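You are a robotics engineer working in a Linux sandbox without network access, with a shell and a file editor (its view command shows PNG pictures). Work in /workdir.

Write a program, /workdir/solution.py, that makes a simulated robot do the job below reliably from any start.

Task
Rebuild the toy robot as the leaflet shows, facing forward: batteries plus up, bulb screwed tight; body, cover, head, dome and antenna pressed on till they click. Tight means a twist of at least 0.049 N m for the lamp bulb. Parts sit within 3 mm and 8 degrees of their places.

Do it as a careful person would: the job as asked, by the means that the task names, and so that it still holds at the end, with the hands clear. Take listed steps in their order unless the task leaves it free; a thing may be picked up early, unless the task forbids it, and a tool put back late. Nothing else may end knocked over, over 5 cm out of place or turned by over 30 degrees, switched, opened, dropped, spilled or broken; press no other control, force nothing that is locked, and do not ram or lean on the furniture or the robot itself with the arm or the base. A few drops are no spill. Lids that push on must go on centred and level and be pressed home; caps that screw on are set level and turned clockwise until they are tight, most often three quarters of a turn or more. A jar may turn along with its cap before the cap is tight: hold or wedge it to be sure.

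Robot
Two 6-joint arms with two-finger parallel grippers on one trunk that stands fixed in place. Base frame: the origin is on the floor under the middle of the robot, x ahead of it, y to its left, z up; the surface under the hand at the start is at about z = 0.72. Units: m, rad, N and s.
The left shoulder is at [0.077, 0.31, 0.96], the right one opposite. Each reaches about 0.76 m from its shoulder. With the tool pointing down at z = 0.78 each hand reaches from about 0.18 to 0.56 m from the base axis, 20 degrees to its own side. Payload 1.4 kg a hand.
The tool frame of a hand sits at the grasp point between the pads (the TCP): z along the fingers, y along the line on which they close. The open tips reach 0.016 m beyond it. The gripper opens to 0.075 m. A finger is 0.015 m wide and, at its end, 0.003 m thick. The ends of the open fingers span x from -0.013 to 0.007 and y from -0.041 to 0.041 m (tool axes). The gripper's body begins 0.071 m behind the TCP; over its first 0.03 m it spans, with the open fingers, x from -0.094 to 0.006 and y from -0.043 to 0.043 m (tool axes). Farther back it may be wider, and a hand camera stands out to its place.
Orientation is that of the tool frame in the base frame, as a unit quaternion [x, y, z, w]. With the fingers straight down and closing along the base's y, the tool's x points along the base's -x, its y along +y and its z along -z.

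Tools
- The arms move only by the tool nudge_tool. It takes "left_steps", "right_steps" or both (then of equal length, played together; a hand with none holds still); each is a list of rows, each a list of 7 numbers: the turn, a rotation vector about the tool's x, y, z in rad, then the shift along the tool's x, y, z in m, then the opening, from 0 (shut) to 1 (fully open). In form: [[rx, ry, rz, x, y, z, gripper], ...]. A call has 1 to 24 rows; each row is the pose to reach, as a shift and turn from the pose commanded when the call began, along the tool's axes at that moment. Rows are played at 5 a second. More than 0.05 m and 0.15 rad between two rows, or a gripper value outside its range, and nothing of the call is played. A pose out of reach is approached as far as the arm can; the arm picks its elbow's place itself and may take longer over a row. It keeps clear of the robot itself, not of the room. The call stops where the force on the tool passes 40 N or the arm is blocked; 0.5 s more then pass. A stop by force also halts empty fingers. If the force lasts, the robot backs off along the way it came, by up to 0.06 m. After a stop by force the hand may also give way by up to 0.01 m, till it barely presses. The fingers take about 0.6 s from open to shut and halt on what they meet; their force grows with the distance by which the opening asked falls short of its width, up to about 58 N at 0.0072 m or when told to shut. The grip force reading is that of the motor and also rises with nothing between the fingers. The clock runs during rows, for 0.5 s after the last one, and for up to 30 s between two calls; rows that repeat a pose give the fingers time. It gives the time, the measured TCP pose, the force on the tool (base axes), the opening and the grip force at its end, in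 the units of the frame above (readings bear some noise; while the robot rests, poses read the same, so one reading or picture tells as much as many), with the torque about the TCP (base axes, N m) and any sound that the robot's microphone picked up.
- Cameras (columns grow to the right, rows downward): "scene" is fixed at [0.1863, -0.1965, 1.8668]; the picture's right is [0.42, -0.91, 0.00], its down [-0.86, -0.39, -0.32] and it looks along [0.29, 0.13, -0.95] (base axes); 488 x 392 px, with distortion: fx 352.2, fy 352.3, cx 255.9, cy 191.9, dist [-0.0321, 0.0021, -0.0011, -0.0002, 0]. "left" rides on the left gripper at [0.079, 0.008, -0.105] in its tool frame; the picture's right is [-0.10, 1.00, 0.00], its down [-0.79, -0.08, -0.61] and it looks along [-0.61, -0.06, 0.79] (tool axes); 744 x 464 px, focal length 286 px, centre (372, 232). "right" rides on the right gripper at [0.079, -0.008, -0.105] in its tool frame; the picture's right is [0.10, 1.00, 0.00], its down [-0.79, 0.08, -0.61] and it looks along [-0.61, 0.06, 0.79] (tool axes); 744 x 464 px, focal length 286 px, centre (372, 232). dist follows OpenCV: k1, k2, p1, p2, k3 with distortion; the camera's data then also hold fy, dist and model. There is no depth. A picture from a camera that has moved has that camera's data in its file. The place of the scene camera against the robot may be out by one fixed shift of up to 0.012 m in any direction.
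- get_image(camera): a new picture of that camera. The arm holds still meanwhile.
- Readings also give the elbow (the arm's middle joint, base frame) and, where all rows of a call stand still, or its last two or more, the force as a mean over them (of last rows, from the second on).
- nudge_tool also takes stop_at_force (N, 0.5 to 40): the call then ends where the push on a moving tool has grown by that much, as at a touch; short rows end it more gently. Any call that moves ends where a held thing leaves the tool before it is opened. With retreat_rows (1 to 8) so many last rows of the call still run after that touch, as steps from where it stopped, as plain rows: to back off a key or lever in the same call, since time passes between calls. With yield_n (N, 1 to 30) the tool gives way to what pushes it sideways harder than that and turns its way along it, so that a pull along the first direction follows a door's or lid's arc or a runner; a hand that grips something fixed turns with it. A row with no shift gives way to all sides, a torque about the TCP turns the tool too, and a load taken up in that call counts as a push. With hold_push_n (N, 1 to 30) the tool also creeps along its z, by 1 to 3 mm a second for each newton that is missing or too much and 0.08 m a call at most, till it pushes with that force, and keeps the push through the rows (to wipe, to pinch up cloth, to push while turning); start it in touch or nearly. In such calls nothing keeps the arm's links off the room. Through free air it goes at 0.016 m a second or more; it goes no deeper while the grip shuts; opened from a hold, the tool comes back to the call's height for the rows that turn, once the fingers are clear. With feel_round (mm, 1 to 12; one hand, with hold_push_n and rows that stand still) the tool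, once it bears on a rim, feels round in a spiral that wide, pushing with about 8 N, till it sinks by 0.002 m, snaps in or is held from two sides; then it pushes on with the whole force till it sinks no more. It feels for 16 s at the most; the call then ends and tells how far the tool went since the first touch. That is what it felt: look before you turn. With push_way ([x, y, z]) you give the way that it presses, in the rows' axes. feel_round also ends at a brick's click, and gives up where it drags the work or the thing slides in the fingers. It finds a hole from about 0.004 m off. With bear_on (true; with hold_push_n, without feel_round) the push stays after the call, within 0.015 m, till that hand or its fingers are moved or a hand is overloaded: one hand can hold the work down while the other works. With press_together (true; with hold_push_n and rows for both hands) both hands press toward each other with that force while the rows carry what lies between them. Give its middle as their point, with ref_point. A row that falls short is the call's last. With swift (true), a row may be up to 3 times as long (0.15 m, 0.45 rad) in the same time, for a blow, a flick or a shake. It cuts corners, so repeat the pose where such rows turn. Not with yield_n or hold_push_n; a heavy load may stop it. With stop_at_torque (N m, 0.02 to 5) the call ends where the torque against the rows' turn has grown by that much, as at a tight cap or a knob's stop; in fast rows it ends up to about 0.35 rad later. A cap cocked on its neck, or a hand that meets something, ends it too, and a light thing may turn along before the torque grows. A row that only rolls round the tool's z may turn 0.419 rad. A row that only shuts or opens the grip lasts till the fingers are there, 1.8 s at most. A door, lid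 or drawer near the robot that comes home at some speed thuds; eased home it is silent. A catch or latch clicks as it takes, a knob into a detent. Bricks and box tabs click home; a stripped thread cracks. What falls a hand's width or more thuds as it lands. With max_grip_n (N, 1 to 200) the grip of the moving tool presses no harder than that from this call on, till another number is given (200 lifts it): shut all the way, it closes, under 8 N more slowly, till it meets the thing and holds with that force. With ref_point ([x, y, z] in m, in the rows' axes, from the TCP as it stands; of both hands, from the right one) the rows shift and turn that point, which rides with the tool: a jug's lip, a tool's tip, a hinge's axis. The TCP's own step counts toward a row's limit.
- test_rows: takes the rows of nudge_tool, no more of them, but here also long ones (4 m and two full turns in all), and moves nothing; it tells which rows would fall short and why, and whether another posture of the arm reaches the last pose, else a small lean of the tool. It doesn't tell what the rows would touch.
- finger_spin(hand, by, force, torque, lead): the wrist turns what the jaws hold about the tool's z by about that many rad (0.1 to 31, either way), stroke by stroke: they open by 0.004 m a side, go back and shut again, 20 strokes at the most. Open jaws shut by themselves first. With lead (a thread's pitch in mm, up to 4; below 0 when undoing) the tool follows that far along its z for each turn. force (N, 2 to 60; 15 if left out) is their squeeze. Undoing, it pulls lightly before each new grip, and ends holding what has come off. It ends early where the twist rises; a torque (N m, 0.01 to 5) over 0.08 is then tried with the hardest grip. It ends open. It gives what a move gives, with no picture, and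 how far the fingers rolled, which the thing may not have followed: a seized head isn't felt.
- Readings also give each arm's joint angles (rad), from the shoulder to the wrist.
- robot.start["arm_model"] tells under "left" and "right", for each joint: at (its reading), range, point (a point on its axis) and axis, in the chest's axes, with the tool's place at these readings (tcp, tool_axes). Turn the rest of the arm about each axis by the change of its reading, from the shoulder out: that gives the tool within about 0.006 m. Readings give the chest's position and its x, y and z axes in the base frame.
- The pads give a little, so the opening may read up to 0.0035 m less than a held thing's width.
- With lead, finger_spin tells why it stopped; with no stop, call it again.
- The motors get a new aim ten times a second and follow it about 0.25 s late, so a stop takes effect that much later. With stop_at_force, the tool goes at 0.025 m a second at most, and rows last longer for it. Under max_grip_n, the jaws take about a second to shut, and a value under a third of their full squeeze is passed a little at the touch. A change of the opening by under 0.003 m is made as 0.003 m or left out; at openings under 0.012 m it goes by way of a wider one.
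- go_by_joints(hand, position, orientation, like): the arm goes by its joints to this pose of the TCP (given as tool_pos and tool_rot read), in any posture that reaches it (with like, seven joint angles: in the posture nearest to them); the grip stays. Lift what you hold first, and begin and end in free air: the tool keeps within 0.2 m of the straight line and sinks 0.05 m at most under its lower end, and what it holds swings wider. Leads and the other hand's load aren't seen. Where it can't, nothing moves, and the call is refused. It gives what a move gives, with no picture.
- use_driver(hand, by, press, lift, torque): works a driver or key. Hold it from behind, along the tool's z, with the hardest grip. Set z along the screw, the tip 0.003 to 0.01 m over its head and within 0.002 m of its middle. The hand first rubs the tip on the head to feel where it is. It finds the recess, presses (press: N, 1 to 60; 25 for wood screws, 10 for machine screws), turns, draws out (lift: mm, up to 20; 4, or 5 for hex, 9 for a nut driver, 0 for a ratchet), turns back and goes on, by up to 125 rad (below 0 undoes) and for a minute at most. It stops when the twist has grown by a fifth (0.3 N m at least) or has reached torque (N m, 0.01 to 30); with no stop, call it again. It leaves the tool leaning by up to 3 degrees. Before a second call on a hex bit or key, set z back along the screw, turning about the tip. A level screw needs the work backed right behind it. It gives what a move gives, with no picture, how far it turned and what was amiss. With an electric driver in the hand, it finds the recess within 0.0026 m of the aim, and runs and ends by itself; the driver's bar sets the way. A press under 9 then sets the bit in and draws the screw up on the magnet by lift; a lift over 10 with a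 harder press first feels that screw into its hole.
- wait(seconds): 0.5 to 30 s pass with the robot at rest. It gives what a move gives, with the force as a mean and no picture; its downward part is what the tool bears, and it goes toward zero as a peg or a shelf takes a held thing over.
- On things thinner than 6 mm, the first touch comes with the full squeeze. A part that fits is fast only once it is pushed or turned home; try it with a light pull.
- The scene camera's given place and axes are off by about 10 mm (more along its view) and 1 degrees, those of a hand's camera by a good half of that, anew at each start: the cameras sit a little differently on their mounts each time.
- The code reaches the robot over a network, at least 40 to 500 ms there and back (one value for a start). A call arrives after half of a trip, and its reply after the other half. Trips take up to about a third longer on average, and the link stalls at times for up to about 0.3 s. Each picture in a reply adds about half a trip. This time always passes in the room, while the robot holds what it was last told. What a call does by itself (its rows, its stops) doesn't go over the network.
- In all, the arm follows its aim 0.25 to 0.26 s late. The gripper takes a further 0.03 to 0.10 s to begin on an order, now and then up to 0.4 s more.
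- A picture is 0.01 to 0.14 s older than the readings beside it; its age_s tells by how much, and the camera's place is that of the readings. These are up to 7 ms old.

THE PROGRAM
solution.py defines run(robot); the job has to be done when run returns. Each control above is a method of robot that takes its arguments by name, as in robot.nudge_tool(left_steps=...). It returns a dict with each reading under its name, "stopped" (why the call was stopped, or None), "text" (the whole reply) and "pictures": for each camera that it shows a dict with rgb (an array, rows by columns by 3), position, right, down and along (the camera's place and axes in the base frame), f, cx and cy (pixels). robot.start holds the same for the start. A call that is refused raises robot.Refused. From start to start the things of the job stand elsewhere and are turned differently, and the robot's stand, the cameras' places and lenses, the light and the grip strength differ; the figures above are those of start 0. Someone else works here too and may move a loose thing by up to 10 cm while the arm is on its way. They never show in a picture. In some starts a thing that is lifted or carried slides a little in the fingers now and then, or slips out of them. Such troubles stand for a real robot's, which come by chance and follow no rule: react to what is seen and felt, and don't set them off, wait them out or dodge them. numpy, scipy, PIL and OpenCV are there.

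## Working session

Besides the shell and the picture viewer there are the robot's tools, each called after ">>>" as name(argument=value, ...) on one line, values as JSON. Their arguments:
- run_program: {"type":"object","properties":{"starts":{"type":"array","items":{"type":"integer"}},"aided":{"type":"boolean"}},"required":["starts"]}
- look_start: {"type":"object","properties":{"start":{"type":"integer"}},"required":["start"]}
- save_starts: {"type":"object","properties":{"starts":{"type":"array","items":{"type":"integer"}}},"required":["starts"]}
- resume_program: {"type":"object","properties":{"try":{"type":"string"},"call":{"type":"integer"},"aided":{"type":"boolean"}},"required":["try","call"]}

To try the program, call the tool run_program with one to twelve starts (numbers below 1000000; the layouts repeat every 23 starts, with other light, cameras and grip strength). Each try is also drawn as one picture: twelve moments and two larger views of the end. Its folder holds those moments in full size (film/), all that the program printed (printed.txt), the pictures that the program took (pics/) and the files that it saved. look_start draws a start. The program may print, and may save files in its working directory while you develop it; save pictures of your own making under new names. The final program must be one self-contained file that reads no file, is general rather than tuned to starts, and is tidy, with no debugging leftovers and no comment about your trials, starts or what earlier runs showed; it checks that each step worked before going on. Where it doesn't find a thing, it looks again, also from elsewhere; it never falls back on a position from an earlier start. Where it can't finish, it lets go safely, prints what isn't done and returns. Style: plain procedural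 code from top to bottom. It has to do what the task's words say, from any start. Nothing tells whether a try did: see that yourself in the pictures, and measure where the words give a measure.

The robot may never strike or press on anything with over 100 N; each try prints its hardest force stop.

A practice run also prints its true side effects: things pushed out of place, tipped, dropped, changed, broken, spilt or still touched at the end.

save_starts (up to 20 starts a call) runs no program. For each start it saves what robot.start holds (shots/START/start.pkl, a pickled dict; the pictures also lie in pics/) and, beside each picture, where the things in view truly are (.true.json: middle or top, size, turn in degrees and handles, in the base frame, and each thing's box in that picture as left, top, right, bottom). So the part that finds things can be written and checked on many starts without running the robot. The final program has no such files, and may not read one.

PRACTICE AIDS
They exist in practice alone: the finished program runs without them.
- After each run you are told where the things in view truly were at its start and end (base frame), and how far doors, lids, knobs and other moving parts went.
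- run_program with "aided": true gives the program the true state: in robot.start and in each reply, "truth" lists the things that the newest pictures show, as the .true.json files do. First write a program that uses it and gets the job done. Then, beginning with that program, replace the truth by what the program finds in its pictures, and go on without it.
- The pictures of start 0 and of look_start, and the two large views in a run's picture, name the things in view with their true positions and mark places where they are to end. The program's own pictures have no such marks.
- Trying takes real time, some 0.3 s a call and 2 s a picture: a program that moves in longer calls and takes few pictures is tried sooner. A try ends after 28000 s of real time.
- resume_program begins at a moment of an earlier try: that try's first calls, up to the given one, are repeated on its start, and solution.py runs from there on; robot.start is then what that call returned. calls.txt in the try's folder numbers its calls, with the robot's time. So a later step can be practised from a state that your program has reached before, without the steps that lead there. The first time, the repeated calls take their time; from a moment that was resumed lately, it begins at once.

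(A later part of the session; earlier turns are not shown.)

>>> run_program(starts=[89,92,112,69,90,77,83,85,86,76,84,87], aided=true)

```text
start 89: the program ran to its end; ended at 980 s after 506 calls; force stops 0; side effects: none; picture: runs/026_start89/film.png
truly, at the start (base frame, m): track base middle [0.609, -0.073, 0.767], turned -64.0 degrees; robot leg middle [0.577, 0.284, 0.745], turned -87.0 degrees; robot leg middle [0.472, 0.29, 0.733], turned 18.0 degrees; battery middle [0.49, 0.21, 0.748], turned -90.0 degrees; battery middle [0.49, 0.16, 0.748], turned -90.0 degrees; dial panel middle [0.49, 0.088, 0.754], turned -90.0 degrees; robot arm middle [0.62, -0.215, 0.779], turned -90.0 degrees; robot arm middle [0.62, -0.32, 0.779], turned -90.0 degrees; robot body middle [0.667, 0.084, 0.759], turned -68.0 degrees; shoulder cover middle [0.552, -0.25, 0.751], turned -90.0 degrees; robot head middle [0.52, -0.414, 0.741], turned -85.0 degrees; lamp bulb middle [0.487, -0.305, 0.742], turned -90.0 degrees; lamp dome middle [0.47, -0.074, 0.74], turned -130.0 degrees; antenna middle [0.447, -0.332, 0.726], turned 81.0 degrees; red price sign middle [0.29, -0.8, 0.737], turned -90.0 degrees; green size sign middle [0.37, -0.8, 0.737], turned -90.0 degrees
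truly, at the end (base frame, m): track base middle [0.323, -0.039, 0.767], turned -135.0 degrees; robot leg middle [0.337, -0.026, 0.775], turned -135.0 degrees; robot leg middle [0.309, -0.054, 0.775], turned -135.0 degrees; battery middle [0.49, 0.183, 0.748], turned -89.0 degrees; battery middle [0.491, 0.133, 0.748], turned -89.0 degrees; dial panel middle [0.492, 0.062, 0.754], turned -90.0 degrees; robot arm middle [0.62, -0.215, 0.779], turned -90.0 degrees; robot arm middle [0.62, -0.32, 0.779], turned -90.0 degrees; robot body middle [0.827, 0.069, 0.746], turned -19.0 degrees; shoulder cover middle [0.552, -0.25, 0.751], turned -90.0 degrees; robot head middle [0.52, -0.414, 0.741], turned -85.0 degrees; lamp bulb middle [0.487, -0.305, 0.742], turned -90.0 degrees; lamp dome middle [0.47, -0.074, 0.74], turned -130.0 degrees; antenna middle [0.447, -0.332, 0.726], turned 81.0 degrees; foam block middle [0.555, -0.28, 0.762], turned -90.0 degrees; blue t-shirt middle [0.563, -0.671, 0.752], its own corners (two of the hem, then the upper outer ends) [[0.484, -0.675, 0.721], [0.556, -0.667, 0.721], [0.612, -0.769, 0.721], [0.508, -0.594, 0.721]], the middle of its top edge [0.647, -0.693, 0.725], 21% lying open
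bas26 leg61 leg50* bod!310************ cpu149 mem207

start 92: the program ran to its end; ended at 1747 s after 919 calls; force stops 0; side effects: none; picture: runs/026_start92/film.png
truly, at the start (base frame, m): track base middle [0.627, -0.036, 0.767], turned -81.0 degrees; robot leg middle [0.532, 0.169, 0.761], turned -13.0 degrees; robot leg middle [0.51, 0.219, 0.761], turned 64.0 degrees; battery middle [0.491, 0.327, 0.744], turned -100.0 degrees; battery middle [0.572, 0.328, 0.744], turned -39.0 degrees; dial panel middle [0.49, 0.138, 0.754], turned -90.0 degrees; robot arm middle [0.62, -0.165, 0.779], turned -90.0 degrees; robot arm middle [0.62, -0.27, 0.779], turned -90.0 degrees; robot body middle [0.671, 0.119, 0.758], turned 119.0 degrees; shoulder cover middle [0.553, -0.2, 0.751], turned -90.0 degrees; robot head middle [0.55, -0.3, 0.757], turned 0.0 degrees; lamp bulb middle [0.486, -0.34, 0.727], turned -1.0 degrees; lamp dome middle [0.487, -0.18, 0.755], turned -90.0 degrees; antenna middle [0.502, -0.397, 0.726], turned -25.0 degrees; red price sign middle [0.29, -0.75, 0.737], turned -90.0 degrees; green size sign middle [0.37, -0.75, 0.737], turned -90.0 degrees
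truly, at the end (base frame, m): track base middle [0.323, -0.037, 0.767], turned -89.0 degrees; robot leg middle [0.323, -0.018, 0.775], turned 91.0 degrees; robot leg middle [0.323, -0.058, 0.775], turned -89.0 degrees; dial panel middle [0.302, -0.038, 0.853], turned -89.0 degrees; robot arm middle [0.322, 0.024, 0.864], turned 91.0 degrees; robot arm middle [0.324, -0.099, 0.864], turned -89.0 degrees; robot body middle [0.322, -0.037, 0.838], turned -89.0 degrees; shoulder cover middle [0.322, -0.037, 0.885], turned -89.0 degrees; robot head middle [0.323, -0.037, 0.912], turned -92.0 degrees; lamp dome middle [0.323, -0.037, 0.95], turned 81.0 degrees; antenna middle [0.323, -0.037, 0.985], turned -87.0 degrees; foam block middle [0.555, -0.23, 0.762], turned -90.0 degrees; blue t-shirt middle [0.563, -0.62, 0.752], its own corners (two of the hem, then the upper outer ends) [[0.484, -0.625, 0.721], [0.556, -0.617, 0.721], [0.613, -0.719, 0.721], [0.509, -0.544, 0.721]], the middle of its top edge [0.647, -0.643, 0.725], 21% lying open; foam block middle [0.555, 0.19, 0.728], turned -90.0 degrees; red price sign middle [0.29, -0.75, 0.737], turned -90.0 degrees; green size sign middle [0.37, -0.75, 0.737], turned -90.0 degrees
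bas27 leg48 leg37 bod121 bat38 bat38 pan38 cov48 arm40 arm74* hea66 bul159 dom61 ant66 cpu148 mem371

start 112: the program ran to its end; ended at 1040 s after 526 calls; force stops 0; side effects: none; picture: runs/026_start112/film.png
truly, at the start (base frame, m): track base middle [0.609, -0.073, 0.767], turned -64.0 degrees; robot leg middle [0.577, 0.284, 0.745], turned -87.0 degrees; robot leg middle [0.472, 0.29, 0.733], turned 18.0 degrees; battery middle [0.49, 0.21, 0.748], turned -90.0 degrees; battery middle [0.49, 0.16, 0.748], turned -90.0 degrees; dial panel middle [0.49, 0.088, 0.754], turned -90.0 degrees; robot arm middle [0.62, -0.215, 0.779], turned -90.0 degrees; robot arm middle [0.62, -0.32, 0.779], turned -90.0 degrees; robot body middle [0.667, 0.084, 0.759], turned -68.0 degrees; shoulder cover middle [0.552, -0.25, 0.751], turned -90.0 degrees; robot head middle [0.52, -0.414, 0.741], turned -85.0 degrees; lamp dome middle [0.47, -0.074, 0.74], turned -130.0 degrees; antenna middle [0.447, -0.332, 0.726], turned 81.0 degrees; foam block middle [0.555, -0.28, 0.762], turned -90.0 degrees; foam block middle [0.555, 0.14, 0.728], turned -90.0 degrees
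truly, at the end (base frame, m): track base middle [0.324, -0.041, 0.767], turned -136.0 degrees; robot leg middle [0.338, -0.028, 0.775], turned 44.0 degrees; robot leg middle [0.309, -0.056, 0.775], turned -135.0 degrees; battery middle [0.478, 0.174, 0.748], turned -78.0 degrees; battery middle [0.488, 0.125, 0.748], turned -78.0 degrees; dial panel middle [0.502, 0.054, 0.754], turned -79.0 degrees; robot arm middle [0.62, -0.215, 0.779], turned -90.0 degrees; robot arm middle [0.62, -0.32, 0.779], turned -90.0 degrees; robot body middle [0.802, 0.036, 0.746], turned -36.0 degrees; shoulder cover middle [0.552, -0.25, 0.751], turned -90.0 degrees; robot head middle [0.52, -0.414, 0.741], turned -85.0 degrees; lamp bulb middle [0.487, -0.305, 0.742], turned -90.0 degrees; lamp dome middle [0.47, -0.074, 0.74], turned -130.0 degrees; antenna middle [0.447, -0.332, 0.726], turned 81.0 degrees; foam block middle [0.555, -0.28, 0.762], turned -90.0 degrees; blue t-shirt middle [0.563, -0.671, 0.752], its own corners (two of the hem, then the upper outer ends) [[0.484, -0.675, 0.721], [0.556, -0.667, 0.721], [0.612, -0.769, 0.721], [0.508, -0.594, 0.721]], the middle of its top edge [0.647, -0.693, 0.725], 21% lying open
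bas26 leg43 leg46 bod!352************ cpu158 mem216

start 69: the program ran to its end; ended at 1807 s after 926 calls; force stops 0; side effects: none; picture: runs/026_start69/film.png
truly, at the start (base frame, m): track base middle [0.627, -0.037, 0.767], turned -81.0 degrees; robot leg middle [0.532, 0.169, 0.761], turned -13.0 degrees; robot leg middle [0.51, 0.219, 0.761], turned 64.0 degrees; battery middle [0.491, 0.327, 0.744], turned -100.0 degrees; battery middle [0.572, 0.328, 0.744], turned -39.0 degrees; dial panel middle [0.49, 0.138, 0.754], turned -90.0 degrees; robot arm middle [0.62, -0.165, 0.779], turned -90.0 degrees; robot arm middle [0.62, -0.27, 0.779], turned -90.0 degrees; robot body middle [0.671, 0.119, 0.758], turned 119.0 degrees; shoulder cover middle [0.552, -0.2, 0.751], turned -90.0 degrees; robot head middle [0.55, -0.3, 0.757], turned 0.0 degrees; lamp bulb middle [0.486, -0.34, 0.727], turned -1.0 degrees; lamp dome middle [0.487, -0.18, 0.755], turned -90.0 degrees; antenna middle [0.502, -0.397, 0.726], turned -25.0 degrees; foam block middle [0.555, -0.23, 0.762], turned -90.0 degrees; foam block middle [0.555, 0.19, 0.728], turned -90.0 degrees
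truly, at the end (base frame, m): track base middle [0.323, -0.034, 0.767], turned -89.0 degrees; robot leg middle [0.322, -0.015, 0.775], turned 91.0 degrees; robot leg middle [0.323, -0.054, 0.775], turned -89.0 degrees; dial panel middle [0.302, -0.035, 0.853], turned -89.0 degrees; robot arm middle [0.322, 0.027, 0.864], turned 91.0 degrees; robot arm middle [0.324, -0.096, 0.864], turned -89.0 degrees; robot body middle [0.323, -0.034, 0.838], turned -89.0 degrees; shoulder cover middle [0.323, -0.034, 0.885], turned -89.0 degrees; robot head middle [0.323, -0.034, 0.912], turned -93.0 degrees; foam block middle [0.555, -0.23, 0.762], turned -90.0 degrees; blue t-shirt middle [0.563, -0.621, 0.752], its own corners (two of the hem, then the upper outer ends) [[0.484, -0.625, 0.721], [0.556, -0.617, 0.721], [0.612, -0.719, 0.721], [0.508, -0.544, 0.721]], the middle of its top edge [0.647, -0.643, 0.725], 21% lying open; foam block middle [0.555, 0.19, 0.728], turned -90.0 degrees; red price sign middle [0.29, -0.75, 0.737], turned -90.0 degrees; green size sign middle [0.37, -0.75, 0.737], turned -90.0 degrees
bas25 leg46 leg40 bod118 bat39 bat35 pan54 cov52 arm41 arm59 hea69 bul168 dom59 ant63 cpu149 mem371

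start 90: the program ran to its end; ended at 2649 s after 1231 calls; force stops 0; side effects: none; picture: runs/026_start90/film.png
truly, at the start (base frame, m): track base middle [0.551, -0.028, 0.767], turned 3.0 degrees; robot leg middle [0.566, 0.353, 0.745], turned -47.0 degrees; robot leg middle [0.571, 0.207, 0.761], turned 178.0 degrees; battery middle [0.488, 0.248, 0.748], turned -96.0 degrees; battery middle [0.52, 0.308, 0.744], turned -105.0 degrees; dial panel middle [0.475, 0.126, 0.754], turned -96.0 degrees; robot arm middle [0.62, -0.165, 0.779], turned -90.0 degrees; robot arm middle [0.62, -0.27, 0.779], turned -90.0 degrees; robot body middle [0.539, 0.126, 0.762], turned -114.0 degrees; shoulder cover middle [0.552, -0.2, 0.751], turned -90.0 degrees; robot head middle [0.647, -0.361, 0.749], turned 36.0 degrees; lamp bulb middle [0.483, -0.347, 0.727], turned 32.0 degrees; lamp dome middle [0.37, -0.192, 0.739], turned 115.0 degrees; antenna middle [0.668, -0.275, 0.726], turned 94.0 degrees; foam block middle [0.555, -0.23, 0.762], turned -90.0 degrees
truly, at the end (base frame, m): track base middle [0.34, 0.001, 0.767], turned -91.0 degrees; robot leg middle [0.339, -0.019, 0.775], turned 89.0 degrees; robot leg middle [0.34, 0.021, 0.775], turned -91.0 degrees; dial panel middle [0.319, 0.001, 0.853], turned -91.0 degrees; robot arm middle [0.338, -0.06, 0.864], turned -91.0 degrees; robot arm middle [0.34, 0.063, 0.864], turned 89.0 degrees; robot body middle [0.339, 0.001, 0.838], turned -91.0 degrees; shoulder cover middle [0.339, 0.001, 0.885], turned -91.0 degrees; robot head middle [0.34, 0.001, 0.912], turned -93.0 degrees; lamp bulb middle [0.34, 0.001, 0.937], turned -178.0 degrees; lamp dome middle [0.34, 0.001, 0.95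], turned 11.0 degrees; antenna middle [0.34, 0.001, 0.985], turned 21.0 degrees; foam block middle [0.22, -0.159, 0.762], turned -115.0 degrees; blue t-shirt middle [0.563, -0.621, 0.752], its own corners (two of the hem, then the upper outer ends) [[0.484, -0.625, 0.721], [0.556, -0.617, 0.721], [0.612, -0.719, 0.721], [0.508, -0.544, 0.721]], the middle of its top edge [0.647, -0.643, 0.725], 21% lying open; foam block middle [0.545, 0.171, 0.728], turned -96.0 degrees; red price sign middle [0.29, -0.75, 0.737], turned -90.0 degrees
bas29 leg48 leg38 bod95 bat40 bat41 pan38 cov50 arm50* arm273** hea93 bul172 dom92***** ant114 cpu259 mem371

start 77: the program ran to its end; ended at 2124 s after 1079 calls; force stops 0; side effects: none; picture: runs/026_start77/film.png
truly, at the start (base frame, m): track base middle [0.487, -0.072, 0.767], turned 46.0 degrees; robot leg middle [0.575, 0.307, 0.745], turned 40.0 degrees; robot leg middle [0.456, 0.269, 0.745], turned 109.0 degrees; battery middle [0.455, 0.212, 0.748], turned -93.0 degrees; battery middle [0.452, 0.162, 0.748], turned -93.0 degrees; dial panel middle [0.449, 0.09, 0.754], turned -93.0 degrees; robot arm middle [0.57, -0.215, 0.779], turned -90.0 degrees; robot arm middle [0.57, -0.32, 0.779], turned -90.0 degrees; robot body middle [0.601, 0.093, 0.762], turned -95.0 degrees; shoulder cover middle [0.502, -0.25, 0.751], turned -90.0 degrees; robot head middle [0.496, -0.425, 0.741], turned 122.0 degrees; lamp bulb middle [0.613, -0.291, 0.727], turned 131.0 degrees; lamp dome middle [0.328, -0.213, 0.739], turned -51.0 degrees; antenna middle [0.401, -0.287, 0.726], turned 81.0 degrees; red price sign middle [0.24, -0.8, 0.737], turned -90.0 degrees; green size sign middle [0.32, -0.8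, 0.737], turned -90.0 degrees
truly, at the end (base frame, m): track base middle [0.318, -0.038, 0.767], turned -90.0 degrees; robot leg middle [0.318, -0.018, 0.775], turned 90.0 degrees; robot leg middle [0.318, -0.058, 0.775], turned 90.0 degrees; dial panel middle [0.297, -0.037, 0.853], turned -90.0 degrees; robot arm middle [0.317, 0.024, 0.864], turned 90.0 degrees; robot arm middle [0.318, -0.099, 0.864], turned -90.0 degrees; robot body middle [0.317, -0.038, 0.838], turned -90.0 degrees; shoulder cover middle [0.317, -0.038, 0.885], turned -90.0 degrees; robot head middle [0.318, -0.038, 0.912], turned -92.0 degrees; lamp bulb middle [0.318, -0.038, 0.937], turned -9.0 degrees; lamp dome middle [0.318, -0.038, 0.95], turned -91.0 degrees; antenna middle [0.384, -0.286, 0.726], turned 178.0 degrees; foam block middle [0.485, -0.255, 0.762], turned -90.0 degrees; blue t-shirt middle [0.513, -0.671, 0.752], its own corners (two of the hem, then the upper outer ends) [[0.434, -0.675, 0.721], [0.506, -0.667, 0.721], [0.562, -0.769, 0.721], [0.458, -0.594, 0.721]], the middle of its top edge [0.597, -0.693, 0.725], 21% lying open; foam block middle [0.514, 0.121, 0.728], turned -94.0 degrees
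bas27 leg43 leg41 bod264* bat42 bat36 pan38 cov42 arm36 arm57 hea70 bul209* dom80 ant!36************ cpu379 mem377

start 83: the program ran to its end; ended at 1835 s after 902 calls; force stops 0; side effects: none; picture: runs/026_start83/film.png
truly, at the start (base frame, m): track base middle [0.537, -0.028, 0.767], turned 161.0 degrees; robot leg middle [0.583, 0.294, 0.761], turned 0.0 degrees; robot leg middle [0.497, 0.203, 0.761], turned 12.0 degrees; battery middle [0.445, 0.328, 0.744], turned 134.0 degrees; battery middle [0.449, 0.199, 0.748], turned -83.0 degrees; dial panel middle [0.458, 0.128, 0.754], turned -83.0 degrees; robot arm middle [0.57, -0.165, 0.779], turned -90.0 degrees; robot arm middle [0.57, -0.27, 0.779], turned -90.0 degrees; robot body middle [0.553, 0.108, 0.762], turned 93.0 degrees; shoulder cover middle [0.502, -0.2, 0.751], turned -90.0 degrees; robot head middle [0.515, -0.361, 0.741], turned 162.0 degrees; lamp bulb middle [0.416, -0.338, 0.727], turned -149.0 degrees; lamp dome middle [0.414, -0.189, 0.755], turned -103.0 degrees; antenna middle [0.42, -0.414, 0.726], turned -114.0 degrees; red price sign middle [0.24, -0.75, 0.737], turned -90.0 degrees; green size sign middle [0.32, -0.75, 0.737], turned -90.0 degrees
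truly, at the end (base frame, m): track base middle [0.329, -0.043, 0.767], turned -91.0 degrees; robot leg middle [0.329, -0.023, 0.775], turned 90.0 degrees; robot leg middle [0.328, -0.063, 0.775], turned 89.0 degrees; robot arm middle [0.329, -0.104, 0.864], turned -90.0 degrees; robot arm middle [0.329, 0.018, 0.864], turned 90.0 degrees; robot body middle [0.328, -0.043, 0.838], turned -91.0 degrees; shoulder cover middle [0.328, -0.043, 0.885], turned -90.0 degrees; robot head middle [0.329, -0.043, 0.912], turned -92.0 degrees; lamp dome middle [0.329, -0.043, 0.95], turned -129.0 degrees; antenna middle [0.329, -0.043, 0.985], turned -79.0 degrees; foam block middle [0.505, -0.23, 0.762], turned -90.0 degrees; blue t-shirt middle [0.513, -0.621, 0.752], its own corners (two of the hem, then the upper outer ends) [[0.434, -0.625, 0.721], [0.506, -0.617, 0.721], [0.562, -0.719, 0.721], [0.458, -0.544, 0.721]], the middle of its top edge [0.597, -0.643, 0.725], 21% lying open; foam block middle [0.514, 0.187, 0.728], turned -83.0 degrees; green size sign middle [0.32, -0.75, 0.737], turned -90.0 degrees; red price sign middle [0.24, -0.75, 0.737], turned -90.0 degrees
bas25 leg57* leg47 bod97 bat41 bat39 pan40 cov47 arm50* arm62 hea61 bul157 dom58 ant63 cpu143 mem375

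start 85: the program ran to its end; ended at 1941 s after 1016 calls; force stops 0; side effects: none; picture: runs/026_start85/film.png
truly, at the start (base frame, m): track base middle [0.588, -0.073, 0.767], turned -4.0 degrees; robot leg middle [0.705, 0.142, 0.735], turned -123.0 degrees; robot leg middle [0.481, 0.186, 0.761], turned -174.0 degrees; battery middle [0.563, 0.25, 0.744], turned 50.0 degrees; battery middle [0.499, 0.263, 0.744], turned 111.0 degrees; dial panel middle [0.49, 0.088, 0.754], turned -90.0 degrees; robot arm middle [0.62, -0.215, 0.779], turned -90.0 degrees; robot arm middle [0.62, -0.32, 0.779], turned -90.0 degrees; robot body middle [0.569, 0.085, 0.762], turned -129.0 degrees; shoulder cover middle [0.552, -0.25, 0.751], turned -90.0 degrees; robot head middle [0.573, -0.41, 0.749], turned 103.0 degrees; lamp bulb middle [0.49, -0.397, 0.727], turned 72.0 degrees; lamp dome middle [0.367, -0.224, 0.739], turned 91.0 degrees; antenna middle [0.492, -0.474, 0.726], turned -122.0 degrees; foam block middle [0.555, -0.28, 0.762], turned -90.0 degrees; foam block middle [0.555, 0.14, 0.728], turned -90.0 degrees
truly, at the end (base frame, m): track base middle [0.315, -0.043, 0.767], turned -90.0 degrees; robot leg middle [0.315, -0.023, 0.775], turned 90.0 degrees; robot leg middle [0.315, -0.063, 0.775], turned -90.0 degrees; robot arm middle [0.315, -0.105, 0.864], turned -90.0 degrees; robot arm middle [0.315, 0.018, 0.864], turned 90.0 degrees; robot body middle [0.314, -0.043, 0.838], turned -90.0 degrees; shoulder cover middle [0.314, -0.043, 0.885], turned -90.0 degrees; robot head middle [0.315, -0.043, 0.912], turned -93.0 degrees; lamp dome middle [0.315, -0.043, 0.95], turned 105.0 degrees; antenna middle [0.315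, -0.043, 0.985], turned -86.0 degrees; foam block middle [0.555, -0.28, 0.762], turned -90.0 degrees; blue t-shirt middle [0.563, -0.671, 0.752], its own corners (two of the hem, then the upper outer ends) [[0.484, -0.675, 0.721], [0.556, -0.667, 0.721], [0.612, -0.769, 0.721], [0.508, -0.594, 0.721]], the middle of its top edge [0.647, -0.693, 0.725], 21% lying open; foam block middle [0.555, 0.14, 0.728], turned -90.0 degrees
bas42* leg47 leg86 bod92 bat42 bat43 pan50* cov57 arm52 arm71 hea82 bul130 dom98 ant66 cpu143 mem381

start 86: the program ran to its end; ended at 1804 s after 913 calls; force stops 0; side effects: none; picture: runs/026_start86/film.png
truly, at the start (base frame, m): track base middle [0.645, -0.076, 0.767], turned 163.0 degrees; robot leg middle [0.698, 0.159, 0.733], turned -170.0 degrees; robot leg middle [0.545, 0.146, 0.761], turned 15.0 degrees; battery middle [0.52, 0.25, 0.744], turned 154.0 degrees; battery middle [0.482, 0.149, 0.748], turned -95.0 degrees; dial panel middle [0.475, 0.078, 0.754], turned -95.0 degrees; robot arm middle [0.614, -0.219, 0.779], turned -92.0 degrees; robot arm middle [0.611, -0.324, 0.779], turned -92.0 degrees; robot body middle [0.625, 0.073, 0.762], turned 9.0 degrees; shoulder cover middle [0.546, -0.251, 0.751], turned -92.0 degrees; robot head middle [0.54, -0.351, 0.757], turned -2.0 degrees; lamp bulb middle [0.482, -0.446, 0.727], turned -28.0 degrees; lamp dome middle [0.459, -0.196, 0.755], turned 161.0 degrees; antenna middle [0.454, -0.407, 0.726], turned -5.0 degrees; foam block middle [0.547, -0.281, 0.762], turned -92.0 degrees
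truly, at the end (base frame, m): 
bas36* leg39 leg58* bod94 bat39 bat36 pan39 cov49 arm42 arm62 hea61 bul162 dom70 ant68 cpu144 mem374

start 76: the program ran to its end; ended at 1579 s after 876 calls; force stops 0; side effects: none; picture: runs/026_start76/film.png
truly, at the start (base frame, m): track base middle [0.577, -0.063, 0.767], turned -40.0 degrees; robot leg middle [0.589, 0.273, 0.745], turned -48.0 degrees; robot leg middle [0.577, 0.197, 0.761], turned -89.0 degrees; battery middle [0.491, 0.26, 0.744], turned -76.0 degrees; battery middle [0.547, 0.276, 0.744], turned -85.0 degrees; dial panel middle [0.49, 0.088, 0.754], turned -90.0 degrees; robot arm middle [0.62, -0.215, 0.779], turned -90.0 degrees; robot arm middle [0.62, -0.32, 0.779], turned -90.0 degrees; robot body middle [0.64, 0.093, 0.762], turned -135.0 degrees; shoulder cover middle [0.552, -0.25, 0.751], turned -90.0 degrees; robot head middle [0.513, -0.351, 0.757], turned 171.0 degrees; lamp bulb middle [0.485, -0.402, 0.727], turned -156.0 degrees; lamp dome middle [0.37, -0.155, 0.74], turned -113.0 degrees; antenna middle [0.451, -0.36, 0.726], turned 169.0 degrees; red price sign middle [0.29, -0.8, 0.737], turned -90.0 degrees; green size sign middle [0.37, -0.8, 0.737], turned -90.0 degrees
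truly, at the end (base frame, m): track base middle [0.313, -0.043, 0.767], turned -90.0 degrees; robot leg middle [0.312, -0.023, 0.775], turned 90.0 degrees; robot leg middle [0.312, -0.063, 0.775], turned -90.0 degrees; robot arm middle [0.312, -0.104, 0.864], turned -90.0 degrees; robot arm middle [0.313, 0.018, 0.864], turned 90.0 degrees; robot body middle [0.312, -0.043, 0.838], turned -90.0 degrees; shoulder cover middle [0.312, -0.043, 0.885], turned -90.0 degrees; robot head middle [0.313, -0.043, 0.912], turned -93.0 degrees; lamp dome middle [0.313, -0.043, 0.95], turned -7.0 degrees; antenna middle [0.313, -0.043, 0.985], turned 5.0 degrees; foam block middle [0.555, -0.28, 0.762], turned -90.0 degrees; blue t-shirt middle [0.563, -0.671, 0.752], its own corners (two of the hem, then the upper outer ends) [[0.484, -0.675, 0.721], [0.556, -0.667, 0.721], [0.612, -0.769, 0.721], [0.508, -0.594, 0.721]], the middle of its top edge [0.647, -0.693, 0.725], 21% lying open; foam block middle [0.554, 0.14, 0.728], turned -90.0 degrees
bas26 leg51 leg43 bod90 bat42 bat37 pan38 cov47 arm40* arm56 hea67 bul164 dom57 ant60 cpu146 mem369

start 84: the program ran to its end; ended at 1819 s after 950 calls; force stops 0; side effects: none; picture: runs/026_start84/film.png
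truly, at the start (base frame, m): track base middle [0.546, -0.179, 0.767], turned 141.0 degrees; robot leg middle [0.486, 0.196, 0.745], turned 65.0 degrees; robot leg middle [0.534, 0.054, 0.761], turned 57.0 degrees; battery middle [0.49, 0.11, 0.748], turned -90.0 degrees; battery middle [0.547, 0.149, 0.744], turned -157.0 degrees; dial panel middle [0.49, -0.012, 0.754], turned -90.0 degrees; robot arm middle [0.62, -0.315, 0.779], turned -90.0 degrees; robot arm middle [0.62, -0.42, 0.779], turned -90.0 degrees; robot body middle [0.603, -0.024, 0.762], turned -33.0 degrees; shoulder cover middle [0.553, -0.35, 0.751], turned -90.0 degrees; robot head middle [0.571, -0.525, 0.741], turned -134.0 degrees; lamp bulb middle [0.449, -0.368, 0.727], turned 170.0 degrees; lamp dome middle [0.379, -0.297, 0.739], turned 30.0 degrees; antenna middle [0.467, -0.564, 0.726], turned 20.0 degrees; foam block middle [0.555, -0.38, 0.762], turned -90.0 degrees
truly, at the end (base frame, m): track base middle [0.312, -0.05, 0.767], turned -91.0 degrees; robot leg middle [0.311, -0.07, 0.775], turned -91.0 degrees; robot leg middle [0.312, -0.03, 0.775], turned 89.0 degrees; robot arm middle [0.312, -0.111, 0.864], turned -90.0 degrees; robot arm middle [0.312, 0.012, 0.864], turned 90.0 degrees; robot body middle [0.311, -0.05, 0.838], turned -91.0 degrees; shoulder cover middle [0.311, -0.05, 0.885], turned -90.0 degrees; robot head middle [0.312, -0.05, 0.912], turned -94.0 degrees; lamp dome middle [0.312, -0.05, 0.95], turned 115.0 degrees; antenna middle [0.312, -0.05, 0.985], turned -108.0 degrees; foam block middle [0.585, -0.377, 0.762], turned -87.0 degrees
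bas24 leg46 leg44 bod100 bat42 bat40 pan41 cov47 arm40* arm56 hea72 bul202* dom80 ant58 cpu149 mem372

start 87: the program ran to its end; ended at 1627 s after 873 calls; force stops 0; side effects: none; picture: runs/026_start87/film.png
truly, at the start (base frame, m): track base middle [0.663, -0.116, 0.767], turned -94.0 degrees; robot leg middle [0.579, 0.243, 0.733], turned -171.0 degrees; robot leg middle [0.562, 0.098, 0.761], turned 102.0 degrees; battery middle [0.556, 0.214, 0.744], turned -54.0 degrees; battery middle [0.502, 0.095, 0.748], turned -86.0 degrees; dial panel middle [0.507, 0.023, 0.754], turned -86.0 degrees; robot arm middle [0.62, -0.265, 0.779], turned -90.0 degrees; robot arm middle [0.62, -0.37, 0.779], turned -90.0 degrees; robot body middle [0.645, 0.026, 0.762], turned -132.0 degrees; shoulder cover middle [0.552, -0.3, 0.751], turned -90.0 degrees; robot head middle [0.574, -0.479, 0.741], turned -36.0 degrees; lamp bulb middle [0.473, -0.449, 0.727], turned 42.0 degrees; lamp dome middle [0.479, -0.298, 0.755], turned -129.0 degrees; antenna middle [0.459, -0.499, 0.726], turned 174.0 degrees; foam block middle [0.568, 0.08, 0.728], turned -86.0 degrees; red price sign middle [0.29, -0.85, 0.737], turned -90.0 degrees
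truly, at the end (base frame, m): track base middle [0.316, -0.041, 0.767], turned -90.0 degrees; robot leg middle [0.316, -0.022, 0.775], turned -90.0 degrees; robot leg middle [0.316, -0.061, 0.775], turned 90.0 degrees; robot arm middle [0.316, -0.103, 0.864], turned -90.0 degrees; robot arm middle [0.316, 0.02, 0.864], turned 90.0 degrees; robot body middle [0.316, -0.041, 0.838], turned -90.0 degrees; shoulder cover middle [0.316, -0.041, 0.885], turned -90.0 degrees; robot head middle [0.316, -0.041, 0.912], turned -93.0 degrees; lamp dome middle [0.316, -0.041, 0.95], turned 152.0 degrees; antenna middle [0.316, -0.041, 0.985], turned -107.0 degrees; foam block middle [0.555, -0.33, 0.762], turned -90.0 degrees
bas26 leg43 leg46 bod91 bat42 bat40 pan39 cov45 arm40 arm63 hea98 bul134 dom54 ant54 cpu134 mem369
```

```bash
cd /workdir; cat dev/lg.sh; grep -n "STEP" runs/026_start89/log.txt; grep -E "way_out|shove|PRINT|plan:|push_along|inspect:|take_hold|check_hold" runs/026_start89/log.txt | awk -F'[][ ]' '$2>=195' | cut -c1-200 | head -70
```

```text
# usage: lg.sh RUN FROMSTEP TOSTEP [extra grep -v patterns]
d=$(ls -d /workdir/runs/*$1 | tail -1)
sed -n "/STEP $2 /,/STEP $(($3+1)) /p" $d/log.txt | grep -v -e ' look:' -e 'glide:' -e 'aim_camera' -e 'every row is in' -e 'lead_in $' -e ' inspect [a-z]' -e 'take_hold [a-z]' -e 'put_in[ :]' -e 'let_go [a-z]' -e 'put_down[ :]' ${4:+-e "$4"} ${5:+-e "$5"} | sed -e 's/ [0-9]*s\] */] /' -e 's/look_at_toy: //' | cut -c1-${W:-150}
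47:[54 75s] ======== STEP 0 ('base', 'room', (0, 0, 0), 0)
85:[80 125s] ======== STEP 1 ('leg', 'base', (20, 0, 30), 0)
148:[141 243s] ======== STEP 2 ('leg', 'base', (-20, 0, 30), 0)
215:[191 343s] ======== STEP 3 ('body', 'base', (0, 0, 80), 0)
[206 380s]   push_along: [0.3 0.2 0.2 0.7 0.3 -2.4] F[0.9, 0.5, 0.7]
[212 389s]   inspect: body True doubt 2.1 rivals 0 est [679, 52, 756] y-61 t90 true [683, 46, 756] y-61 t90
[212 389s]  shove: est [679, 52, 756] y-61 t90 true [683, 46, 756] y-61 t90
[215 392s]  inspect: body True doubt 2.0 rivals 0 est [679, 52, 756] y-61 t90 true [683, 46, 756] y-61 t90
[215 392s] plan: None
[215 392s]  way_out: body -> body right w-7 way [-0.49  0.87  0.  ] travel 47 cost 0.4
[215 392s]  shove body est [679, 52, 756] y-61 t90 true [683, 46, 756] y-61 t90
[223 414s] PRINT Trouble: the body has moved.
[230 429s]  inspect: body True doubt 2.1 rivals 0 est [681, 58, 756] y-60 t80 true [685, 53, 756] y-60 t80
[230 429s] plan: None
[230 429s]  way_out: body -> body right w-7 way [-0.5   0.86  0.  ] travel 47 cost 0.8
[230 429s]  shove body est [681, 58, 756] y-60 t80 true [685, 53, 756] y-60 t80
[246 465s]   push_along: [0.1 -0.2 -0.2 -0.2 2.0 3.5] F[2.3, 0.7, 0.0]
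[252 476s]   inspect: body True doubt 2.2 rivals 0 est [684, 100, 750] y-89 t84 true [688, 94, 750] y-90 t84
[252 476s]  shove: est [684, 100, 750] y-89 t84 true [688, 94, 750] y-90 t84
[255 479s]  inspect: body True doubt 2.1 rivals 0 est [685, 100, 750] y-89 t84 true [688, 94, 750] y-90 t84
[255 479s] plan: None
[255 479s]  way_out: body -> body left w-7 way [1.   0.01 0.  ] travel 30 cost 0.2
[255 479s]  shove body est [685, 100, 750] y-89 t84 true [688, 94, 750] y-90 t84
[267 507s]   push_along: [0.4 1.2 -0.0 -0.4 3.3 -7.8] F[-1.9, 1.1, -0.1]
[273 515s]   inspect: body True doubt 1.9 rivals 0 est [703, 98, 747] y-84 t90 true [707, 93, 746] y-85 t90
[273 515s]  shove: est [703, 98, 747] y-84 t90 true [707, 93, 746] y-85 t90
[276 518s]  inspect: body True doubt 1.8 rivals 0 est [703, 98, 747] y-85 t90 true [707, 93, 746] y-85 t90
[276 518s] plan: None
[276 518s]  way_out: body -> body left w-7 way [1.  0.1 0. ] travel 29 cost 0.1
[276 518s]  shove body est [703, 98, 747] y-85 t90 true [707, 93, 746] y-85 t90
[287 546s]   push_along: [0.1 1.0 0.1 1.4 2.8 -4.8] F[7.0, -3.3, -0.5]
[293 555s]   inspect: body True doubt 1.8 rivals 0 est [711, 97, 746] y-74 t90 true [715, 91, 746] y-75 t90
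[293 555s]  shove: est [711, 97, 746] y-74 t90 true [715, 91, 746] y-75 t90
[296 557s]  inspect: body True doubt 1.8 rivals 0 est [711, 97, 746] y-74 t90 true [715, 91, 746] y-75 t90
[296 557s] plan: None
[296 557s]  way_out: body -> body left w-7 way [ 0.27 -0.96  0.  ] travel 26 cost 0.1
[296 557s]  shove body est [711, 97, 746] y-74 t90 true [715, 91, 746] y-75 t90
[305 582s]   push_along: [0.5 0.2 -0.0 -1.1 0.1 -2.6] F[1.7, 0.6, 0.1]
[311 590s]   inspect: body True doubt 1.8 rivals 0 est [720, 82, 747] y-63 t90 true [724, 76, 746] y-63 t90
[311 590s]  shove: est [720, 82, 747] y-63 t90 true [724, 76, 746] y-63 t90
[314 593s]  inspect: body True doubt 1.8 rivals 0 est [720, 82, 747] y-63 t90 true [724, 76, 746] y-63 t90
[314 593s] plan: None
[314 593s]  way_out: body -> body left w-7 way [ 0.46 -0.89  0.  ] travel 27 cost 0.1
[314 593s]  shove body est [720, 82, 747] y-63 t90 true [724, 76, 746] y-63 t90
[323 616s]   push_along: [0.4 0.2 0.4 -0.8 0.1 -3.1] F[-5.9, 2.7, 1.3]
[329 625s]   inspect: body True doubt 1.9 rivals 0 est [732, 71, 746] y-51 t90 true [735, 65, 746] y-51 t90
[329 625s]  shove: est [732, 71, 746] y-51 t90 true [735, 65, 746] y-51 t90
[332 627s]  inspect: body True doubt 1.8 rivals 0 est [731, 71, 746] y-51 t90 true [735, 65, 746] y-51 t90
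[332 627s] plan: None
[332 627s]  way_out: body -> body left w-7 way [0.78 0.63 0.  ] travel 30 cost 0.5
[332 627s]  shove body est [731, 71, 746] y-51 t90 true [735, 65, 746] y-51 t90
[341 650s]   push_along: [0.4 0.7 -0.3 -1.3 2.2 -6.1] F[3.1, -1.7, -0.3]
[347 658s]   inspect: body True doubt 2.0 rivals 0 est [746, 80, 746] y-50 t90 true [751, 72, 746] y-51 t90
[347 658s]  shove: est [746, 80, 746] y-50 t90 true [751, 72, 746] y-51 t90
[350 661s]  inspect: body True doubt 1.9 rivals 0 est [746, 80, 746] y-50 t90 true [751, 72, 746] y-51 t90
[350 661s] plan: None
[350 661s]  way_out: body -> body left w-7 way [0.76 0.65 0.  ] travel 29 cost 0.5
[350 661s]  shove body est [746, 80, 746] y-50 t90 true [751, 72, 746] y-51 t90
[360 684s]   push_along: [0.3 1.0 -0.2 -2.0 -0.5 -7.9] F[-0.2, -0.7, -0.8]
[366 693s]   inspect: body True doubt 1.9 rivals 0 est [762, 89, 746] y-50 t90 true [767, 82, 746] y-51 t90
[366 693s]  shove: est [762, 89, 746] y-50 t90 true [767, 82, 746] y-51 t90
[369 695s]  inspect: body True doubt 1.9 rivals 0 est [762, 90, 746] y-50 t90 true [767, 82, 746] y-51 t90
[369 695s] plan: None
[369 695s]  way_out: body -> tray left w-7 way [ 0.01 -1.    0.  ] travel 29 cost 0.0
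[369 695s]  shove tray est [549, 145, 728] y-89 t0 true [555, 140, 728] y-90 t0
[382 725s]   push_along: [1.0 -0.3 0.2 3.2 4.1 0.6] F[5.5, -0.7, -1.6]
[388 735s]   inspect: tray True doubt 1.4 rivals 0 est [551, 119, 728] y-88 t0 true [556, 114, 728] y-89 t0
[388 735s]  shove: est [551, 119, 728] y-88 t0 true [556, 114, 728] y-89 t0
[391 740s]  inspect: body True doubt 1.4 rivals 0 est [763, 88, 746] y-50 t90 true [767, 82, 746] y-51 t90
[391 740s] plan: None
[391 740s]  way_out: body -> body left w-7 way [0.77 0.64 0.  ] travel 30 cost 0.6
[391 740s]  shove body est [763, 88, 746] y-50 t90 true [767, 82, 746] y-51 t90
[402 770s]   push_along: [0.0 0.5 -0.1 2.7 2.8 -3.3] F[9.5, -3.6, -2.8]
[408 779s]   inspect: body True doubt 1.6 rivals 0 est [775, 96, 746] y-50 t90 true [780, 89, 746] y-51 t90
```

View /workdir/runs/026_start89/film.png

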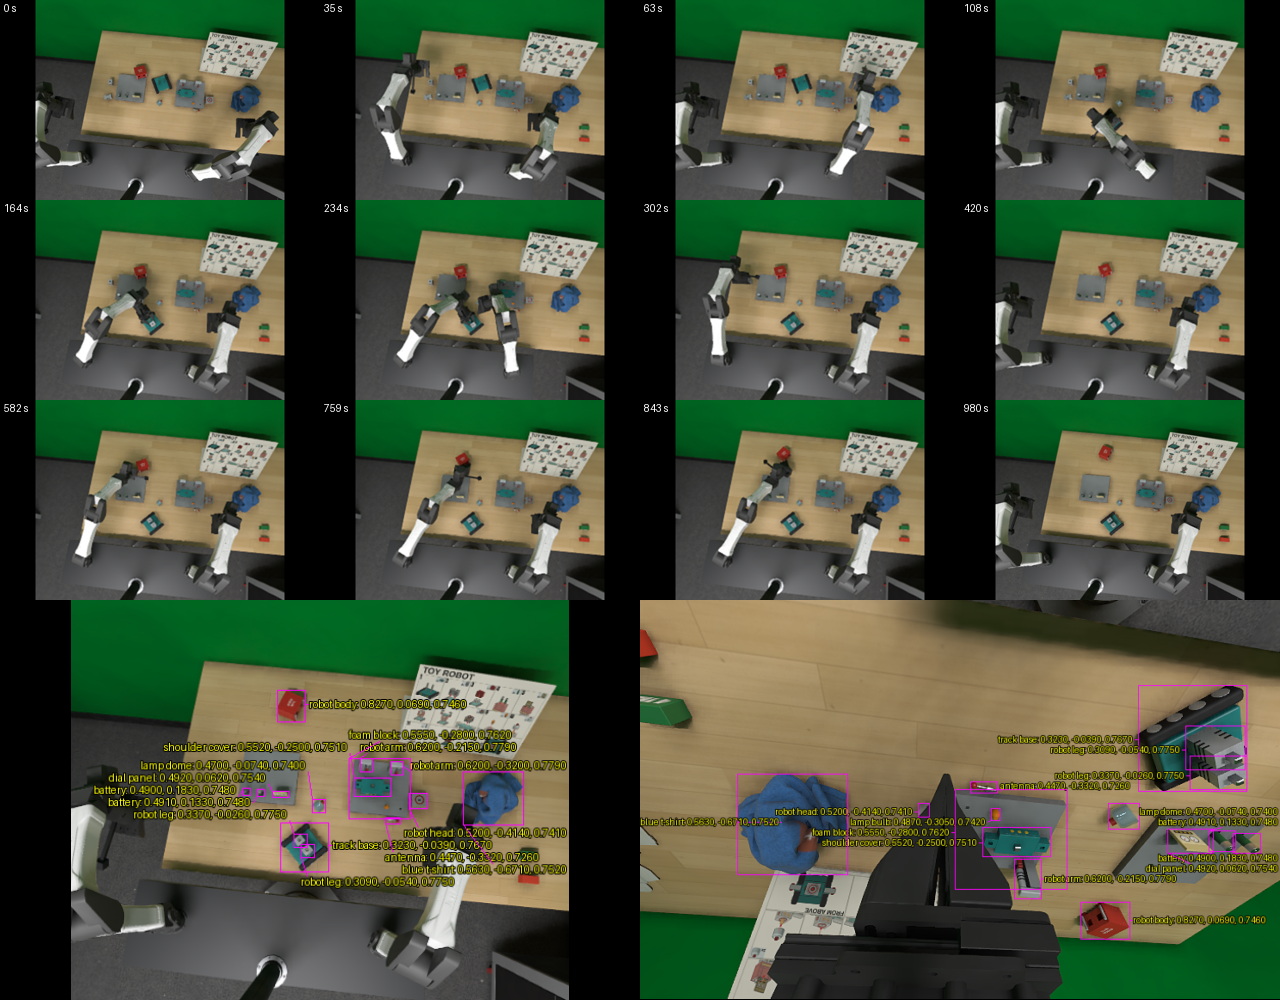

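```bash
cd /workdir; cat dev/st.py; grep -n "def body" -A22 src/b_shapes.py || grep -n "body" src/b_shapes.py; W=190 bash dev/lg.sh 026_start89 3 3 | head -12;  grep -E "way_out|PRINT|shove:" runs/026_start112/log.txt | cut -c1-150 | head -24
```

```text
exec(compile(open('/workdir/dev/full.py').read(),'/workdir/dev/full.py','exec'));exec(open('/workdir/dev/tools.py').read())
import glob
def lean(T): return np.degrees(np.arccos(np.clip(-T[...,2,2],-1,1)))
def load(run,k):
    d=sorted(glob.glob(f'/workdir/runs/*{run}'))[-1]
    c,n,a,f,e=pickle.load(open(f'{d}/state_{k}.pkl','rb'));now.clear();now.update(n,robot=None,reply={});arms.clear();arms.update(a);frames.clear();frames.update(f);errors.update(e);now['failed']=[];now['clicked']=False;[a.setdefault('trail',[]) for a in arms.values()]
def gaps(balls,skip=()):
    out={n:round(float(np.min(gap_to(shape(n),where(n),balls)))*1e3,1) for n in known() if n not in skip}
    if 'shop' in now: out['shop']=round(float(np.min(gap_to(shape('shop'),now['shop'],balls)))*1e3,1)
    out['table']=round(float((balls[...,2]-balls[...,3]).min()-TABLE)*1e3,1)
    return {k:v for k,v in out.items() if v<29}
def load_at(run,k,call,held=None):
    """state at the start of step k, with arms and things as they were at the last picture before call"""
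    load(run,k);d=sorted(glob.glob(f'/workdir/runs/*{run}'))[-1];REC,SNAP=pickle.load(open(d+'/rec.pkl','rb'))
    r=[r for r in REC if r[0]==call+1][0];c=max(k for k in SNAP if k<=call);W=SNAP[c][2]
    for h in SIDE: arms[h].update(aim=r[4][h][0],q=r[4][h][1],width=SNAP[c][3][h],opening=SNAP[c][3][h])
    for n in FOAMS+PARTS:
        if n in W:
            if n not in frames: enter(n,'room',W[n],spread(1,1))
            if held and n==held[0]: frames[n].update(on=held[1],pose=inv(W[held[1]])@W[n],width=arms[held[1]]['width'])
            else: frames[n]['pose']=inv(where(frames[n]['on']))@W[n]
def why(h,q):
    b=np.concatenate([placed(tool_at(h,q),hand_balls(h)),arm_balls(h,q)],-2);x,z=b[:,0]-b[:,3],b[:,2]-b[:,3]
    return np.round(tool_at(h,q)[:3,3],3),gaps(b,riding(h)),'all %.1f'%(gap_to_room(b,riding(h))*1e3),'arm %.1f'%(gap_to_arm(OTHER[h],arms[OTHER[h]]['q'],b)*1e3)
def picture(run,call):
    d=sorted(glob.glob(f'/workdir/runs/*{run}'))[-1];REC,SNAP=pickle.load(open(d+'/rec.pkl','rb'))
    calls=[r[0] for r in REC if r[1]=='get_image'];files=sorted(glob.glob(d+'/pics/*.png'),key=lambda f:int(os.path.basename(f).split('_')[0]))[-len(calls):]
    rgb=np.ascontiguousarray(cv2.imread(files[calls.index(call)])[:,:,::-1]);h,v=SNAP[call][:2];g=wood_balance(rgb)
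    return make_view(dict(rgb=rgb,f=v['f'],cx=v['centre'][0]+.5,cy=v['centre'][1]+.5),arms[h]['gain'] if g is None else g),h,rgb
51:    body = [block((-39, 39), (-18, 26.2), (0, 70), 'red'), block((-39, 39), (-26.4, -18), (0, 22.4), 'red'),
64:        body += [block((s * 25.4, s * 39), (-26.4, -18), (22.4, 70), 'red'), block((s * 21.1, s * 25.4), (-26.4, -23.2), (22.4, 70), 'red'),
76:        base=base, leg=leg, body=body, cover=cover, head=head, panel=panel, arm=arm,
180:    body = [block((-94, 6), (-50, 50), (-92, -60), 'dark'), block((-93, -58), (-60, 60), (-66, -52), 'dark'), rod(34, -200, -92, 'dark', at=(-44, 0, 0))]
181:    return screens_of(finger_pieces(opening) + body)
[191] ======== STEP 3 ('body', 'base', (0, 0, 80), 0)
[191] locate 
[194] inspect: body True doubt 2.7 rivals 0 est [662, 89, 759] y-67 t75 true [667, 84, 759] y-68 t76
[194] locate: body
[194] plan: None
[194] make_way 
[194] way_out: body -> body left w-7 way [ 0.39 -0.92  0.  ] travel 48 cost 0.1
[194] shove body est [662, 89, 759] y-67 t75 true [667, 84, 759] y-68 t76
[196] TEXT test_rows left hand would fall short: row 19, 20 (row 19: joint 6 at its end (1 is at the shoulder); short by 0.008 m and 2.74 rad; another posture of the arm reaches the last pos
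[200] bring 1 [0.3 0.1 -0.1 14.5 -6.7 -25.8] > [0.1 0.1 0.0 0.7 -0.8 -0.3]
[206] push_along: [0.3 0.2 0.2 0.7 0.3 -2.4] F[0.9, 0.5, 0.7]
[212] inspect: body True doubt 2.1 rivals 0 est [679, 52, 756] y-61 t90 true [683, 46, 756] y-61 t90
[172 316s]  way_out: body -> body left w-7 way [ 0.39 -0.92  0.  ] travel 48 cost 0.1
[190 355s]  shove: est [680, 50, 756] y-63 t90 true [684, 45, 756] y-63 t90
[193 358s]  way_out: body -> body left w-7 way [0.89 0.46 0.  ] travel 46 cost 0.1
[210 394s]  shove: est [702, 74, 747] y-86 t90 true [707, 69, 746] y-87 t90
[213 397s]  way_out: body -> body left w-7 way [ 0.08 -1.    0.  ] travel 26 cost 0.1
[228 428s]  shove: est [708, 58, 747] y-73 t90 true [713, 52, 746] y-74 t90
[231 430s]  way_out: body -> body left w-7 way [ 0.29 -0.96  0.  ] travel 25 cost 0.1
[246 463s]  shove: est [717, 43, 746] y-60 t90 true [722, 38, 746] y-61 t90
[249 466s]  way_out: body -> body left w-7 way [0.87 0.5  0.  ] travel 27 cost 0.3
[265 498s]  shove: est [727, 47, 746] y-48 t90 true [732, 42, 746] y-49 t90
[268 500s]  way_out: body -> body left w-7 way [0.75 0.66 0.  ] travel 29 cost 0.5
[283 534s]  shove: est [741, 56, 746] y-49 t90 true [746, 50, 746] y-50 t90
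[286 536s]  way_out: body -> body left w-7 way [0.75 0.66 0.  ] travel 29 cost 0.5
[302 569s]  shove: est [756, 64, 746] y-50 t90 true [761, 57, 746] y-50 t90
[305 571s]  way_out: body -> body left w-7 way [0.76 0.65 0.  ] travel 28 cost 0.5
[319 600s]  shove: est [769, 70, 746] y-54 t90 true [776, 65, 746] y-55 t90
[322 602s]  way_out: body -> body left w-7 way [ 0.58 -0.81  0.  ] travel 27 cost 0.3
[338 638s]  shove: est [779, 59, 746] y-40 t90 true [784, 52, 746] y-41 t90
[341 641s]  way_out: body -> tray left w-7 way [ 0.01 -1.    0.  ] travel 29 cost 0.0
[358 677s]  shove: est [550, 120, 728] y-89 t0 true [557, 117, 728] y-89 t0
[361 684s]  way_out: body -> tray right w-7 way [-0.02  1.    0.  ] travel 28 cost 0.2
[381 727s]  shove: est [549, 142, 728] y-85 t0 true [556, 138, 728] y-86 t0
[384 734s]  way_out: body -> tray left w-7 way [ 0.08 -1.    0.  ] travel 29 cost 0.0
[402 772s]  shove: est [553, 112, 728] y-85 t0 true [559, 108, 728] y-86 t0
```

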